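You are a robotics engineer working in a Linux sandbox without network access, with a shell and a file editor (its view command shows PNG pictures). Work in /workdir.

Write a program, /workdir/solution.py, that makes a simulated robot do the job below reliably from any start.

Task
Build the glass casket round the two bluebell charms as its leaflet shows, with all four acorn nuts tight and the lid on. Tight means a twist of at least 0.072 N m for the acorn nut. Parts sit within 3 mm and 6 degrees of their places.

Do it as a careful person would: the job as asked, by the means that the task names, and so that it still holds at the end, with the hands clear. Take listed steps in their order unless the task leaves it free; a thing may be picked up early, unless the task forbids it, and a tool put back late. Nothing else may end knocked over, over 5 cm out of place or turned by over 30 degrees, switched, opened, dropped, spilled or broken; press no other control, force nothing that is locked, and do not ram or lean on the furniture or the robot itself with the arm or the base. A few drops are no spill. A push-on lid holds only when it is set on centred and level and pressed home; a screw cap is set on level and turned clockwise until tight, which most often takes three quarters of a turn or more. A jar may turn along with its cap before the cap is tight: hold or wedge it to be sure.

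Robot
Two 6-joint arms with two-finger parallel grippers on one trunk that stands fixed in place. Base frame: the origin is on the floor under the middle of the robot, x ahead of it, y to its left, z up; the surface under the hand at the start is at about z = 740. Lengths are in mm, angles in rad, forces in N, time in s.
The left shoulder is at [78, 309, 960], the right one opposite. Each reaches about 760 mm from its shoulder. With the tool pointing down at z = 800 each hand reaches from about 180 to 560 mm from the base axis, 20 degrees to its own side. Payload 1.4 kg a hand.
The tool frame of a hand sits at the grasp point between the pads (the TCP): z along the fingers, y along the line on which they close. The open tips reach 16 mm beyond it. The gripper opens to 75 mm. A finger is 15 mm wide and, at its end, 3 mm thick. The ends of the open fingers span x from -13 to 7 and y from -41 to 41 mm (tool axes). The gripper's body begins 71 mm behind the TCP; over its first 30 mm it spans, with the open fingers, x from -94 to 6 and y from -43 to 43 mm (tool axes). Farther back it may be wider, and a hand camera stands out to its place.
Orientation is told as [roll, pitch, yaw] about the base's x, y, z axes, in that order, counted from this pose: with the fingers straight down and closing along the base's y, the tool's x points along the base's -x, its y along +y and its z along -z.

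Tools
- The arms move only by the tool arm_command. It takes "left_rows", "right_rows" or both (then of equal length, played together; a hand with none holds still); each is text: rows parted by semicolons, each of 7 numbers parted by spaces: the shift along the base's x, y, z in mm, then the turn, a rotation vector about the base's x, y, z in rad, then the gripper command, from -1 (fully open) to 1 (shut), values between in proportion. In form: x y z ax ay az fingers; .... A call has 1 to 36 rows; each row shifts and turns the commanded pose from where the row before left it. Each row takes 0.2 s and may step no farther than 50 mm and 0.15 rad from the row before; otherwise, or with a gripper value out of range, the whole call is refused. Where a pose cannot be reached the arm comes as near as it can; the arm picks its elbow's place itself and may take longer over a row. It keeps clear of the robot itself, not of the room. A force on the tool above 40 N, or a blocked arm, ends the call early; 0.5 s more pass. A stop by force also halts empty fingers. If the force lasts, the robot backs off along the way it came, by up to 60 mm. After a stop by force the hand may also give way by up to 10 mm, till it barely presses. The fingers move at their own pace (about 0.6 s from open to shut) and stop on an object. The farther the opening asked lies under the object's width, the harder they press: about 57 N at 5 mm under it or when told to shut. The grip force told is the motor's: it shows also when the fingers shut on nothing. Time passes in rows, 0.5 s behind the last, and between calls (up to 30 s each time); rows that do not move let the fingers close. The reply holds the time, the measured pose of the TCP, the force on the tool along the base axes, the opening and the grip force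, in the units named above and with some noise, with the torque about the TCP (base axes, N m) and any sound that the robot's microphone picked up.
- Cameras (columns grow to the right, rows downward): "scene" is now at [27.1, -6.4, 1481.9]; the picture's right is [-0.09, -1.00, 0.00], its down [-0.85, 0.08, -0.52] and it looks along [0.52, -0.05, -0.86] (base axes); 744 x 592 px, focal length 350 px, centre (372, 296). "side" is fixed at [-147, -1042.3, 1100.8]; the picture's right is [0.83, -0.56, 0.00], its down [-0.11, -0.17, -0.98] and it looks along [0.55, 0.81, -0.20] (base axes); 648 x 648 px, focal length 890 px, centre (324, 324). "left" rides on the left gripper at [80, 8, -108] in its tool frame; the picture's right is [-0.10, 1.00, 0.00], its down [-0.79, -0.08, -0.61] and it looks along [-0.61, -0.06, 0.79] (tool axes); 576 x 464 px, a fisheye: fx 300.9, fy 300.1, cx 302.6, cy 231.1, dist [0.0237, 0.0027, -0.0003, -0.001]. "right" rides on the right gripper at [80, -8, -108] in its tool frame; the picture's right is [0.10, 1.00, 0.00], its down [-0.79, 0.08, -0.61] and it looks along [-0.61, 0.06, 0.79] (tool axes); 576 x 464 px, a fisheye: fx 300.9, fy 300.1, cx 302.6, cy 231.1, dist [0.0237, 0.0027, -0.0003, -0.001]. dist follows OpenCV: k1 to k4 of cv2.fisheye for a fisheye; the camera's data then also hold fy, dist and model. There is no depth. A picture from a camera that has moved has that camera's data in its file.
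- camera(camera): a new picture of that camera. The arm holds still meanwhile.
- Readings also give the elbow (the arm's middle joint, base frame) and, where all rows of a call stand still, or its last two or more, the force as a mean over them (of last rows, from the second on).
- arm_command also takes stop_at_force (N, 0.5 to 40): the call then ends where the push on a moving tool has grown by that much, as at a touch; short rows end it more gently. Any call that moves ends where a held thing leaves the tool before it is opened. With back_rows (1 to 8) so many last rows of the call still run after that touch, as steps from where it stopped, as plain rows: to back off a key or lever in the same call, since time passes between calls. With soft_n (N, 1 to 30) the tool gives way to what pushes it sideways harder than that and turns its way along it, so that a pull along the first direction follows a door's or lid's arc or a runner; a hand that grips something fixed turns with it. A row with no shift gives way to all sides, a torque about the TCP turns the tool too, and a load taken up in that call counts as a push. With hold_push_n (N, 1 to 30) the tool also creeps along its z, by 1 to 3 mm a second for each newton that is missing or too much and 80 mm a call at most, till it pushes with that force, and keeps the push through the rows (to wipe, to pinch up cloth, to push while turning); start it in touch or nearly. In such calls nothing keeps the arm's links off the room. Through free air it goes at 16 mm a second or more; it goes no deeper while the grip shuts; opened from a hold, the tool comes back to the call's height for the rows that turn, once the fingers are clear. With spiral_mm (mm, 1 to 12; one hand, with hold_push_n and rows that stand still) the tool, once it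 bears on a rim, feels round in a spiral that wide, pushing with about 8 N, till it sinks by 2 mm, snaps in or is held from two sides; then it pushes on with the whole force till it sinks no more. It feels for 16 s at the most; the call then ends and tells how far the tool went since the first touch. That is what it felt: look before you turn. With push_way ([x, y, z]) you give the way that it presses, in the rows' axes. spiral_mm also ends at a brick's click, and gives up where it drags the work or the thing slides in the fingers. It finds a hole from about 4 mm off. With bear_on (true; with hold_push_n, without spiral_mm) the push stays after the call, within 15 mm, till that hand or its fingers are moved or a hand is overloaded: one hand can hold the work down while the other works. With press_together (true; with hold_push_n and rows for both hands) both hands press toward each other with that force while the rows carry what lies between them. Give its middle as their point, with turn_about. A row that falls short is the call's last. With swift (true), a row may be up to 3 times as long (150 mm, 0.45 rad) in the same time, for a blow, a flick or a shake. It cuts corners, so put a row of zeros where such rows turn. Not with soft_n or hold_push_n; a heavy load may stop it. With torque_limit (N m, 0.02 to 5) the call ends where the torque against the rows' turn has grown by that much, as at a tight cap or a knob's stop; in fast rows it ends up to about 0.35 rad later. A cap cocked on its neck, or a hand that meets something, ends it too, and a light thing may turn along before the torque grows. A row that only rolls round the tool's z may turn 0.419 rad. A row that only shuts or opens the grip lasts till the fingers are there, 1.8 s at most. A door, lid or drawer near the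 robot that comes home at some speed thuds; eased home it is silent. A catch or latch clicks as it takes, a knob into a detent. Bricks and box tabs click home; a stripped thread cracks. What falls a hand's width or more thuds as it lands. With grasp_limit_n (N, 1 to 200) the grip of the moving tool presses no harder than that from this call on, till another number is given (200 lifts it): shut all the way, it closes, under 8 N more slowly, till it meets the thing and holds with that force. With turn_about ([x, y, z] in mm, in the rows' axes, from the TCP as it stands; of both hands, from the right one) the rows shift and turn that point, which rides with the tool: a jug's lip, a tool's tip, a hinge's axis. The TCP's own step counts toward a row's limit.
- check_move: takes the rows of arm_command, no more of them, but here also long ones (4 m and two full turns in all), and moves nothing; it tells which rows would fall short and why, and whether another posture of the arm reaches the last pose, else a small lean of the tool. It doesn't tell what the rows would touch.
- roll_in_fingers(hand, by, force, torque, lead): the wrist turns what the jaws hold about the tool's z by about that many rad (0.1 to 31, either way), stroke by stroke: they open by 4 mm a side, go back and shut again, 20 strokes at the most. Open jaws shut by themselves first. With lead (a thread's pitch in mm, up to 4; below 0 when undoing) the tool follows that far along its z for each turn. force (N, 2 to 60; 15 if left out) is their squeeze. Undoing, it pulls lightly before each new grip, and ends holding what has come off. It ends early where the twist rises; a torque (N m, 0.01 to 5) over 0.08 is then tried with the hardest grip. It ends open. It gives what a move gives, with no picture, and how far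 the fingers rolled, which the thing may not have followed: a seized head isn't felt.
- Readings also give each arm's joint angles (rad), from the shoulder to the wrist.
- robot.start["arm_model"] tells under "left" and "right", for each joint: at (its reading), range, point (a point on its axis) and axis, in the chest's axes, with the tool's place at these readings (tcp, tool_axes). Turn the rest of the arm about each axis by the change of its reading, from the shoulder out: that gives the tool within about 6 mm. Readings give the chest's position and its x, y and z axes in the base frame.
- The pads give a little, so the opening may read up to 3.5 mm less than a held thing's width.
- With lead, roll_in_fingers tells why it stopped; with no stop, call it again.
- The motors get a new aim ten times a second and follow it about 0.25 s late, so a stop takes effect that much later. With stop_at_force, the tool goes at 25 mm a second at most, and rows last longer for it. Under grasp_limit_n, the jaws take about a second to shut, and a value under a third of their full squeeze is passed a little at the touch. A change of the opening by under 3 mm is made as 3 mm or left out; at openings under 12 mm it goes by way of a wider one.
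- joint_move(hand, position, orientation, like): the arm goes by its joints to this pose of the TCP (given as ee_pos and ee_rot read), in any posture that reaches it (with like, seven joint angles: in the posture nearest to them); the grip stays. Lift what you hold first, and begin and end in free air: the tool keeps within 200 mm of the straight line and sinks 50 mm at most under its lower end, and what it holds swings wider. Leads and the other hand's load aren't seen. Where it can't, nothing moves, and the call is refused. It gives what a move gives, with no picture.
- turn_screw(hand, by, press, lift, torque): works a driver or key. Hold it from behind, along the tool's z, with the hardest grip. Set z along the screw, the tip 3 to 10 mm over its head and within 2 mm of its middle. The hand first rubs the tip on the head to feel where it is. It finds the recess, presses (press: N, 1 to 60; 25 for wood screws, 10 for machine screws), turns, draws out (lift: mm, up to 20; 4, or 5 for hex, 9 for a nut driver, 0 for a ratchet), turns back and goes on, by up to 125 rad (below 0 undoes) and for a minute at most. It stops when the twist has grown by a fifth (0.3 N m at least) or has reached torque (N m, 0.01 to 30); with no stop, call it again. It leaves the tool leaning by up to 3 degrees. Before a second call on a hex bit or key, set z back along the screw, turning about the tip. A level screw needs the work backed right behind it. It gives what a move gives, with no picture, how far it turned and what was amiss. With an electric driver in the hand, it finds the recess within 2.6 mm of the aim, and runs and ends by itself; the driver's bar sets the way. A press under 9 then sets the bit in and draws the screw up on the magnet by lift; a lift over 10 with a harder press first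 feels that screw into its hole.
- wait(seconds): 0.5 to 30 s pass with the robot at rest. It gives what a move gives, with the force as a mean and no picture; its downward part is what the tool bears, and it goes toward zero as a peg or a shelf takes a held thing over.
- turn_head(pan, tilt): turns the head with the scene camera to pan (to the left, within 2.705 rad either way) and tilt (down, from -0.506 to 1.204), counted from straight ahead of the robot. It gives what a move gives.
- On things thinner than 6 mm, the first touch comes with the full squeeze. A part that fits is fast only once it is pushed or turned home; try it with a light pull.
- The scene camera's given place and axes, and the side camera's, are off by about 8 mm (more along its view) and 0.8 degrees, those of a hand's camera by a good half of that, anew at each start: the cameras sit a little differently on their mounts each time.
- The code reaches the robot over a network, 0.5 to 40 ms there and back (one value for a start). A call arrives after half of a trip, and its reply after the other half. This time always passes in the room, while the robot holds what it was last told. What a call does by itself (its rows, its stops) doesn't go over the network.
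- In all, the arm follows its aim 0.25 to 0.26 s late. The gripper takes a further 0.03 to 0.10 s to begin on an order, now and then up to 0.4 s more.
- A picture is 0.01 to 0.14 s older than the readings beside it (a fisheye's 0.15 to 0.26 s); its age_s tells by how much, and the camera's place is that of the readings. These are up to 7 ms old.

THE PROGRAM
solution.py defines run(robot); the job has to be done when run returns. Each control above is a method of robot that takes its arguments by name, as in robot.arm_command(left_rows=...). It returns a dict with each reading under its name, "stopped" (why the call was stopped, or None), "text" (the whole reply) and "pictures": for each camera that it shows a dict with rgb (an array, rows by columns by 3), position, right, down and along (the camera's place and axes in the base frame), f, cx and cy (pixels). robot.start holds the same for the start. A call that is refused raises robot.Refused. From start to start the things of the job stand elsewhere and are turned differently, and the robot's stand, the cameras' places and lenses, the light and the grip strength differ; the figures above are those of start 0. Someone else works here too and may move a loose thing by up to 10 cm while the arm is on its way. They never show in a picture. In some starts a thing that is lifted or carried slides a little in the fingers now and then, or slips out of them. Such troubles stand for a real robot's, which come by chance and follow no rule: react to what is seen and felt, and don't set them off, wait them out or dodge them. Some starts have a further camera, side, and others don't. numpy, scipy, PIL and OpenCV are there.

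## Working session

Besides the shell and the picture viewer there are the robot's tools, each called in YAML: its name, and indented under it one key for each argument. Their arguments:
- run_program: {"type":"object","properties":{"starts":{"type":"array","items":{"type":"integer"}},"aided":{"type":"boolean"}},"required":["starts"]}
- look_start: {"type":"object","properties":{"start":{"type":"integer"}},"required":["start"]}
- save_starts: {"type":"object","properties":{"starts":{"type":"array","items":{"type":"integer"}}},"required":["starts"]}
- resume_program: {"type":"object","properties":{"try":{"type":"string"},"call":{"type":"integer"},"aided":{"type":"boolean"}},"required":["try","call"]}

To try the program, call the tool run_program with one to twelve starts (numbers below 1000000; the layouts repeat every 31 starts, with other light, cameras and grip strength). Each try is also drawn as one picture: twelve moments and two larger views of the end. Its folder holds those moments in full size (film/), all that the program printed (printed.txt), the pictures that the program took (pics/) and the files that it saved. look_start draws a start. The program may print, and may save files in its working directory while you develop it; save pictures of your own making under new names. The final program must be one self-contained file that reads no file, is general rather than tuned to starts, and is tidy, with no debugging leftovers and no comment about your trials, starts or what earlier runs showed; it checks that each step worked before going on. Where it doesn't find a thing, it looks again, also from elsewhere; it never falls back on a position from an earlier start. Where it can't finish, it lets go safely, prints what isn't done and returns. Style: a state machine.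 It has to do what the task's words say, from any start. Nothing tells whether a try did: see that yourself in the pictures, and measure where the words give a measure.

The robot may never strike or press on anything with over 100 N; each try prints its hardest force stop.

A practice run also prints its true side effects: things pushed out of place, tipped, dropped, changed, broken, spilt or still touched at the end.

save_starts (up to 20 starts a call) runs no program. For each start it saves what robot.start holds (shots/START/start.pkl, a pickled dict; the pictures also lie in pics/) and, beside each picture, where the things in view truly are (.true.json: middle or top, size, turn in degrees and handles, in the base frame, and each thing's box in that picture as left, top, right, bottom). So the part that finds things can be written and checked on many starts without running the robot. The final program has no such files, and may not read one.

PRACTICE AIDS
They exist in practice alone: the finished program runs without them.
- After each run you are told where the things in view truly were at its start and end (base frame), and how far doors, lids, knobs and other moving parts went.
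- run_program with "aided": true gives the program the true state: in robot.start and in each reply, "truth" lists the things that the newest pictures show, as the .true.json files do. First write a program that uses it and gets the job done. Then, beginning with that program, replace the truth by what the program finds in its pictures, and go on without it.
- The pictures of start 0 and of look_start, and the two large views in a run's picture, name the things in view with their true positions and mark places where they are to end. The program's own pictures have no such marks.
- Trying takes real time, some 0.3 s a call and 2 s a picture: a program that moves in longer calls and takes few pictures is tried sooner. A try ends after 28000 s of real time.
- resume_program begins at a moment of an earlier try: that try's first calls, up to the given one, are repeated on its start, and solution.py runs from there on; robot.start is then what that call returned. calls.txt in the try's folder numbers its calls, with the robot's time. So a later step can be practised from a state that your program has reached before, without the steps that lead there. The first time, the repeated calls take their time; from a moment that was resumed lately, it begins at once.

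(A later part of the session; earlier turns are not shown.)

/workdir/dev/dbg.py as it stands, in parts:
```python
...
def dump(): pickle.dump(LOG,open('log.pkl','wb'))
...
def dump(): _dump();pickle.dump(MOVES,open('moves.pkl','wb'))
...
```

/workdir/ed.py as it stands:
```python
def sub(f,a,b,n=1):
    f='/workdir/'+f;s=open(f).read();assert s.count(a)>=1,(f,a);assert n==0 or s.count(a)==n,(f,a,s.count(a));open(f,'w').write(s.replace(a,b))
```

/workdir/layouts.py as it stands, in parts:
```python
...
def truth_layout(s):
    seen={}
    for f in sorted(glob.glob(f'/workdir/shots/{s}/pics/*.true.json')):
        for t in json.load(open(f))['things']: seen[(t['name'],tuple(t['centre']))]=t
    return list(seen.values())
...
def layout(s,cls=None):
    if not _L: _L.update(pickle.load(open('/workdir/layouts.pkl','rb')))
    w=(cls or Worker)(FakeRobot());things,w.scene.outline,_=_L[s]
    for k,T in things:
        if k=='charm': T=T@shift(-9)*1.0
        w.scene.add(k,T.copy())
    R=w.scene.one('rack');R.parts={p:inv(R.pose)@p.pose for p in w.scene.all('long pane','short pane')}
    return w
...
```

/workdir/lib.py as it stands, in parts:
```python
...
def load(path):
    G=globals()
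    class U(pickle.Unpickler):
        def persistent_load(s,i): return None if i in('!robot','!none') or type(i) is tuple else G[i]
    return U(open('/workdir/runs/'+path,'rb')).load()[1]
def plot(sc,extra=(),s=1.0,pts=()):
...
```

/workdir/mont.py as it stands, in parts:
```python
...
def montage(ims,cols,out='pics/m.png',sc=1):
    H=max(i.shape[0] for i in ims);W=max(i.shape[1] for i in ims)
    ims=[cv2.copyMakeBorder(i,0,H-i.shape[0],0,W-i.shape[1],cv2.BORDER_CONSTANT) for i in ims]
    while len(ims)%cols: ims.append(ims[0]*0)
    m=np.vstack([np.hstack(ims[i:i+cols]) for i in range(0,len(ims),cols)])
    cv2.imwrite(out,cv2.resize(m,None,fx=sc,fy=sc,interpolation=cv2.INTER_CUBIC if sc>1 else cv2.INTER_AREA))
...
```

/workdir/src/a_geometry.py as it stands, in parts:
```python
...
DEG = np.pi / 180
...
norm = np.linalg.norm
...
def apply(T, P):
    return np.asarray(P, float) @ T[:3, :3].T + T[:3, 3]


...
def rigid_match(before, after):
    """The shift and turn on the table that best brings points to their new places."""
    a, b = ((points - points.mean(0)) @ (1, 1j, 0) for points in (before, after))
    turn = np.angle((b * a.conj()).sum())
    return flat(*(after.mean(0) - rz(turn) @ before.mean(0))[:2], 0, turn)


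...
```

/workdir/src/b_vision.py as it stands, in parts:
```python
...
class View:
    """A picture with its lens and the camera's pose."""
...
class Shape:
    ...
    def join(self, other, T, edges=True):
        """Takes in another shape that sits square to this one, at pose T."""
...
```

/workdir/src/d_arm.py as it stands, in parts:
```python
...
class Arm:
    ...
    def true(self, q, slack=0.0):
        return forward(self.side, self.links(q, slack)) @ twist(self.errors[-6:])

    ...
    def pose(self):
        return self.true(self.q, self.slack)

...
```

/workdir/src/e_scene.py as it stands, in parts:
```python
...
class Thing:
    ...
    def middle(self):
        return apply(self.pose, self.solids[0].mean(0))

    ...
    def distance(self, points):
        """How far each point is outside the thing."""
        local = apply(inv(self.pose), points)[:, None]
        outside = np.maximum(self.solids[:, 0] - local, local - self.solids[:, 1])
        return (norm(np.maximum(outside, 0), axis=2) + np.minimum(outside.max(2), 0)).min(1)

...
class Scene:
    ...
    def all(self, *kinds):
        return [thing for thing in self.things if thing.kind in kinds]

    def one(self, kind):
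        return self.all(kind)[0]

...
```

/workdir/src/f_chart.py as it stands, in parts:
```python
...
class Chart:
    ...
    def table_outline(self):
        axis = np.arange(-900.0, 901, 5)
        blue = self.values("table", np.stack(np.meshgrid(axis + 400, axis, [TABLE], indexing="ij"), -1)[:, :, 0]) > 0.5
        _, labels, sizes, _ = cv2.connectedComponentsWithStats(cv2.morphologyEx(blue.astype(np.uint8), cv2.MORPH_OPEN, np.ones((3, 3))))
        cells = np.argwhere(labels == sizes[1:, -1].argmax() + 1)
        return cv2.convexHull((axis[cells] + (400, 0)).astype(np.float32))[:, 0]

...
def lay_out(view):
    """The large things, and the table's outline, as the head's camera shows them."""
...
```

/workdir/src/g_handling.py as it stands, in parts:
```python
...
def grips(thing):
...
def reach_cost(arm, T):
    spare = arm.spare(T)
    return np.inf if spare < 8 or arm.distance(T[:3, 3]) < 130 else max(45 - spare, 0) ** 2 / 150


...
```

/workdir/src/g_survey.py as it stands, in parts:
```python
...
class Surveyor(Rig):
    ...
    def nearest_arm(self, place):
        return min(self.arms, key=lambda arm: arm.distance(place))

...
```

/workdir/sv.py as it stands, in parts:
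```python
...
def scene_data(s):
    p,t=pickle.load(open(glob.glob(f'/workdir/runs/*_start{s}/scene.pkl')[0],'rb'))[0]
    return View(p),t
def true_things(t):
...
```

View /workdir/pics/m.png

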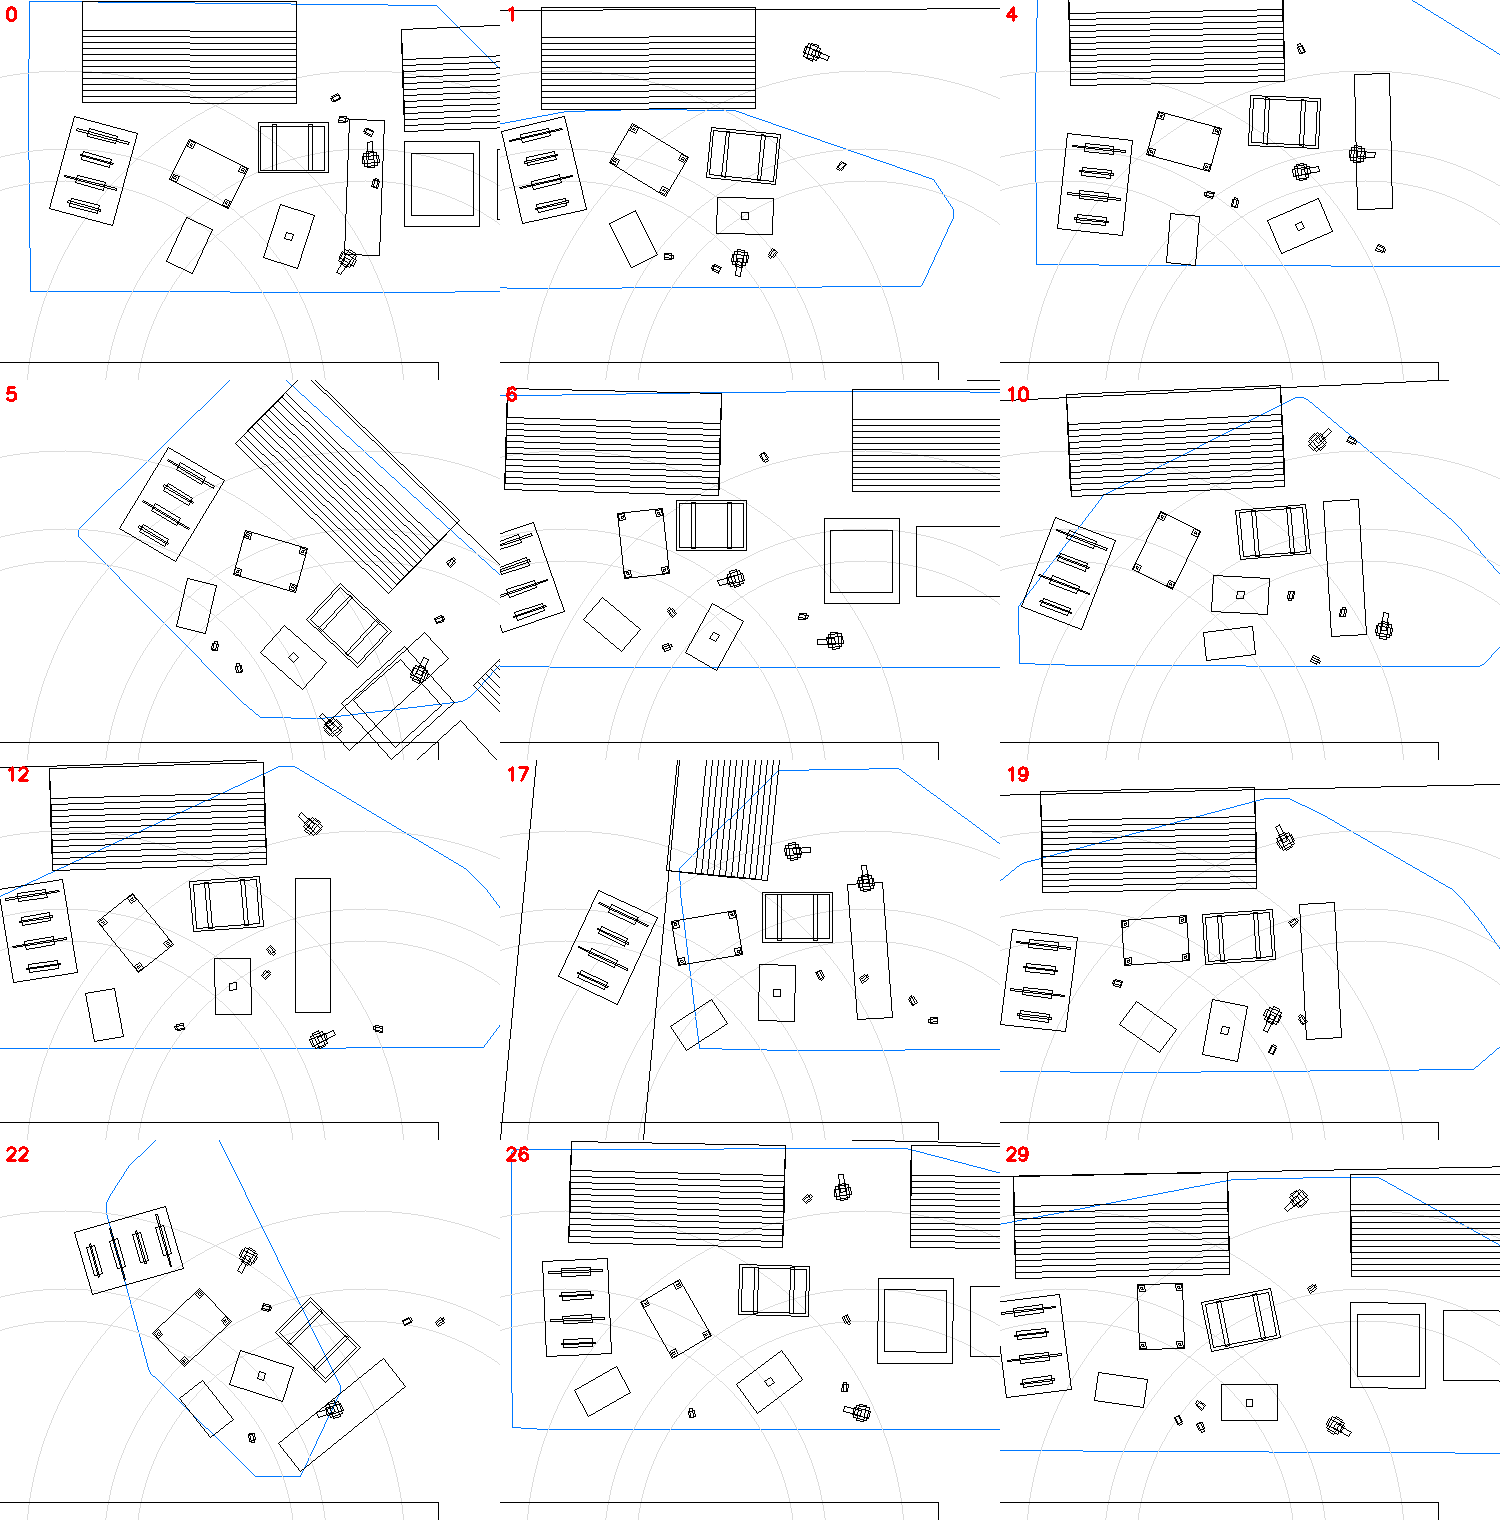

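```bash
cd /workdir; cat > mklay.py <<'E'
from layouts import *
def from_picture(v,t):
    sc=true_things(t);f=lay_out(v)
    both=[k for k in('base','cushion','lid','rim') if f.all(k) and sc.all(k) and norm(f.one(k).place-sc.one(k).place)<40]
    ch=rigid_match(np.array([f.one(k).place for k in both]),np.array([sc.one(k).place for k in both]))
    out=[(x.kind,x.pose) for x in sc.things]+[(x.kind,ch@x.pose) for x in f.all('leaflet','wall','bead board')]+[('slab',np.eye(4))]
    return out,apply(ch,np.c_[f.outline,0*f.outline[:,0]])[:,:2].astype(np.float32),9
r=pickle.load(open('layouts.pkl','rb'))
for s in range(31,42): r[s%31]=from_picture(*scene_data(s))
for d in glob.glob('runs/03[0-9]_start*'):
    s=int(d.split('start')[1])
    if r[s%31][2]==9 or not os.path.exists(d+'/truth.pkl'): continue
    f=sorted(glob.glob(d+'/pics/*_scene.png'));f=[x for x in f if not os.path.basename(x).startswith('000')][0]
    v=View({**json.load(open(f[:-4]+'.json')),'rgb':np.ascontiguousarray(cv2.imread(f)[...,::-1])})
    r[s%31]=from_picture(v,pickle.load(open(d+'/truth.pkl','rb')))
pickle.dump(r,open('layouts.pkl','wb'));print([s for s in r if r[s][2]==9])
E
python3 mklay.py; python3 -c "
from layouts import *
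ims=[]
for s in (1,4,6,10,12,15,16,19,25,26,5,22):
    a=plot(layout(s).scene,s=.5)[10:390,60:560].copy();cv2.putText(a,str(s),(5,20),0,.6,(0,0,255),2);ims.append(a)
montage(ims,3)"
```

```text
[0, 1, 2, 3, 4, 5, 6, 7, 8, 9, 10, 12, 15, 16, 17, 19, 22, 25, 26]
```

View /workdir/pics/m.png

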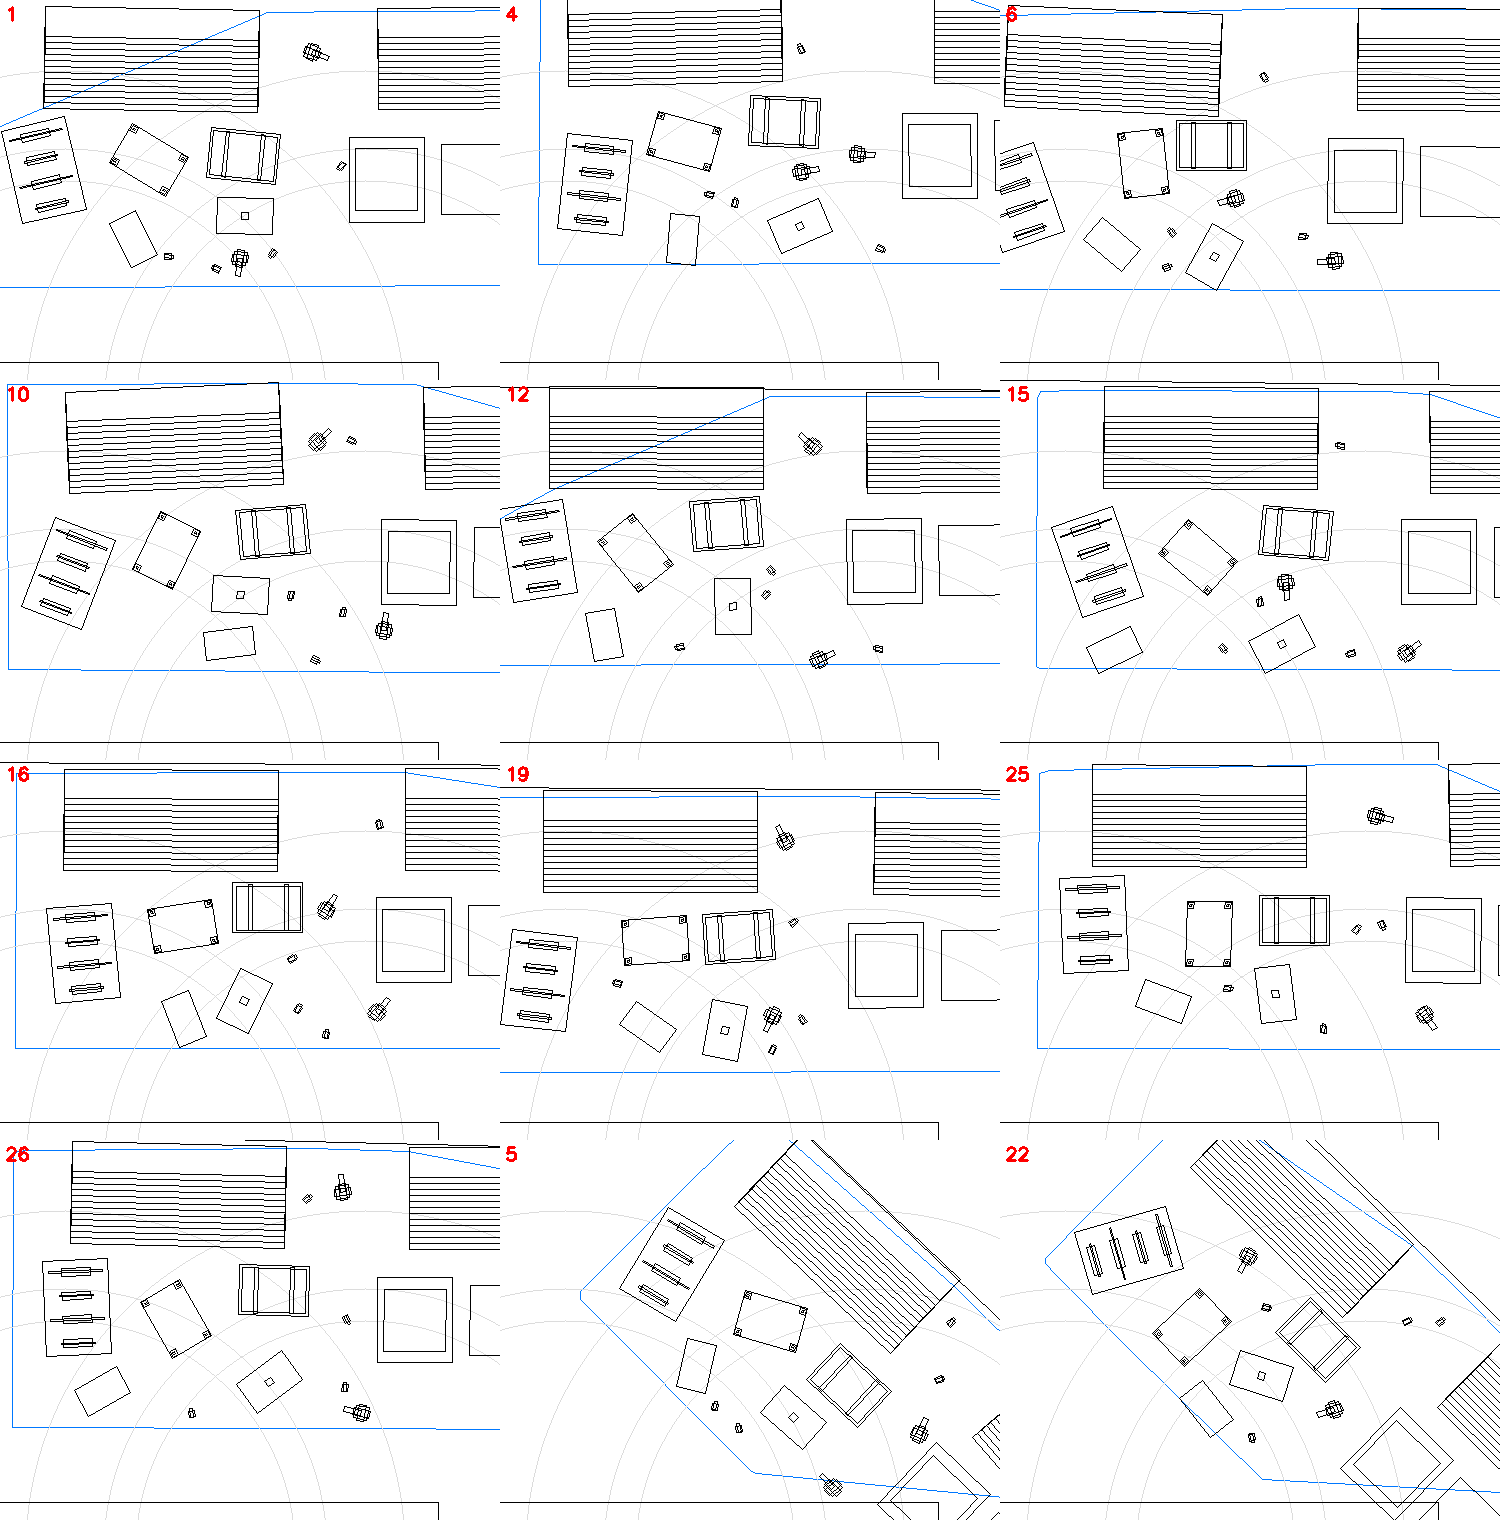

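```bash
cd /workdir; cat > /tmp/p.py <<'E'
from ed import sub
sub('src/f_chart.py','''        _, labels, sizes, _ = cv2.connectedComponentsWithStats(cv2.morphologyEx(blue.astype(np.uint8), cv2.MORPH_OPEN, np.ones((3, 3))))
        cells = np.argwhere(labels == sizes[1:, -1].argmax() + 1)
''','''        blue = cv2.morphologyEx(blue.astype(np.uint8), cv2.MORPH_OPEN, np.ones((3, 3)))
        _, labels, sizes, _ = cv2.connectedComponentsWithStats(cv2.dilate(blue, np.ones((9, 9))))
        cells = np.argwhere((labels == sizes[1:, -1].argmax() + 1) & (blue > 0))
''')
sub('mklay.py',"out=[(x.kind,x.pose) for x in sc.things]+[(x.kind,ch@x.pose) for x in f.all('leaflet',","out=[(x.kind,x.pose) for x in sc.things if x.kind!='nut board']+[(x.kind,ch@x.pose) for x in f.all('nut board','leaflet',")
sub('mklay.py',"r=pickle.load(open('layouts.pkl','rb'))","r={s:(a,b,0) for s,(a,b,c) in pickle.load(open('layouts.pkl','rb')).items()}")
E
PYTHONPATH=. python3 /tmp/p.py; python3 mklay.py; python3 -c "
from layouts import *
for s in range(31):
    w=layout(s);sc=w.scene;R=sc.one('rack');nb=sc.all('nut board')
    out=[]
    for p in R.parts:
        c=min((g.cost+reach_cost(a,p.pose@g.pose),a.name[0],g.tilt) for a in w.arms for g in grips(p));out.append('%d:%s'%(w.left.distance(p.place),'--' if c[0]==np.inf else '%d/%d'%(c[0],c[2]/DEG)))
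    far=['%s(%d %d)%d'%(t.kind[0],*t.middle[:2],w.right.distance(t.middle)) for t in sc.all('nut','charm') if w.nearest_arm(t.middle).distance(t.middle)>640]
    print(s,' '.join(out),'| end',nb and apply(nb[0].pose,[(135,0,0),(-135,0,0)])[:,:2].round().tolist()[int(nb[0].pose[0,0]<0)],*far)
"
```

```text
[0, 1, 2, 3, 4, 5, 6, 7, 8, 9, 10, 12, 15, 16, 17, 19, 22, 25, 26]
0 410:0/0 458:0/0 505:1/0 553:-- | end [641.0, -304.0]
1 411:0/0 458:0/0 506:1/0 553:-- | end [764.0, -217.0] c(776 -193)724
2 276:0/0 324:0/0 372:0/0 420:0/0 | end [595.0, -244.0] c(702 -154)659
3 311:0/0 359:0/0 407:0/0 455:0/0 | end [651.0, -260.0] c(723 -252)665
4 383:0/0 431:0/0 479:0/0 527:-- | end [733.0, -317.0] n(782 -171)733
5 539:-- 586:-- 634:-- 681:-- | end [352.0, -442.0]
6 365:0/0 412:0/0 460:0/0 508:2/0 | end [644.0, -149.0] n(727 -96)697
7 388:0/0 428:0/0 469:0/0 511:0/0 | end [644.0, -131.0] c(679 -113)647
8 327:0/0 374:0/0 420:0/0 467:0/0 | end [648.0, -291.0] n(706 -236)649
9 321:0/0 368:0/0 415:0/0 463:0/0 | end [637.0, -254.0]
10 367:0/0 411:0/0 456:0/0 502:0/0 | end [647.0, -260.0] c(756 -203)703 n(759 -271)700
11 427:0/0 466:0/0 507:2/-14 549:4/-20 | end [648.0, -368.0] n(703 -217)648
12 410:0/0 458:0/0 506:2/0 554:-- | end [641.0, -189.0] c(747 -194)695
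13 410:0/0 457:0/0 505:1/0 553:-- | end [699.0, -282.0]
14 322:0/0 360:0/0 401:0/0 443:0/0 | end []
15 398:0/0 440:0/0 482:0/0 526:2/-10 | end [644.0, -297.0] n(749 -250)691
16 365:0/0 412:0/0 459:0/0 507:1/0 | end [645.0, -245.0] n(751 -327)691
17 385:0/0 431:0/0 477:0/0 524:6/-5 | end [634.0, -301.0] c(698 -155)654
18 355:0/0 398:0/0 442:0/0 487:0/0 | end []
19 313:0/0 359:0/0 406:0/0 452:0/0 | end [595.0, -200.0] c(718 -140)677
20 434:0/0 481:0/0 528:9/-5 576:-- | end [695.0, -195.0] n(745 -144)703
21 336:0/0 384:0/0 432:0/0 480:0/0 | end []
22 583:6/35 602:6/40 625:8/45 650:-- | end [422.0, -356.0]
23 302:0/0 349:0/0 397:0/0 445:0/0 | end [628.0, -265.0]
24 359:0/0 404:0/0 449:0/0 495:0/0 | end []
25 424:0/0 471:0/0 519:5/0 566:-- | end [664.0, -294.0] c(769 -321)709
26 414:0/0 462:0/0 510:3/0 558:-- | end [644.0, -247.0] c(777 -254)718 n(762 -183)712
27 421:0/0 468:0/0 516:4/0 563:-- | end [645.0, -245.0] c(735 -302)675
28 354:0/0 393:0/0 433:0/0 475:0/-5 | end [] n(706 -340)647
29 342:0/0 390:0/0 438:0/0 486:0/0 | end [] c(763 -166)716
30 271:0/0 310:0/0 351:0/0 394:0/0 | end [545.0, -145.0] c(708 -124)672
```

```bash
cd /workdir; python3 -c "
from layouts import *
import collections
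c=collections.Counter();ex={}
for s in range(31):
    for t in truth_layout(s): c[t['name']]+=1;ex[t['name']]=t
print(dict(c))
for k in ex:
    if 'board' in k or 'rack' in k or 'lid' in k: print(ex[k])
j=json.load(open(glob.glob('shots/3/pics/*scene.true.json')[0]));print({k:v for k,v in j.items() if k!='things'})
"
```

```text
{'casket base': 31, 'velvet cushion': 31, 'bluebell charm': 62, 'long pane': 62, 'short pane': 62, 'casket rim': 31, 'casket lid': 31, 'acorn nut': 123, 'acorn board': 20, 'fluted bead': 17, 'rim board': 3, 'glass pearl': 9, 'faceted bead': 7, 'pane board': 7}
{'name': 'casket lid', 'centre': [286.0, 54.0, 753.0], 'size': [112.0, 72.0, 26.0], 'yaw': 52.0, 'tilt': 0, 'foot_top_z': [740.0, 766.0], 'box': [150, 396, 235, 442]}
{'name': 'acorn board', 'centre': [410.0, -145.0, 744.0], 'size': [70.0, 270.0, 8.0], 'yaw': -90.0, 'tilt': 0, 'foot_top_z': [740.0, 748.0], 'box': [222, 432, 480, 519]}
{'name': 'rim board', 'centre': [557.0, -114.0, 748.0], 'size': [140.0, 100.0, 17.0], 'yaw': -98.0, 'tilt': 0, 'foot_top_z': [740.0, 757.0], 'box': [347, 394, 492, 458]}
{'name': 'pane board', 'centre': [377.0, 394.0, 750.0], 'size': [130.0, 190.0, 20.0], 'yaw': -104.0, 'tilt': 0, 'foot_top_z': [740.0, 760.0], 'box': [142, 321, 258, 353]}
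{'time_s': 0.0}
```

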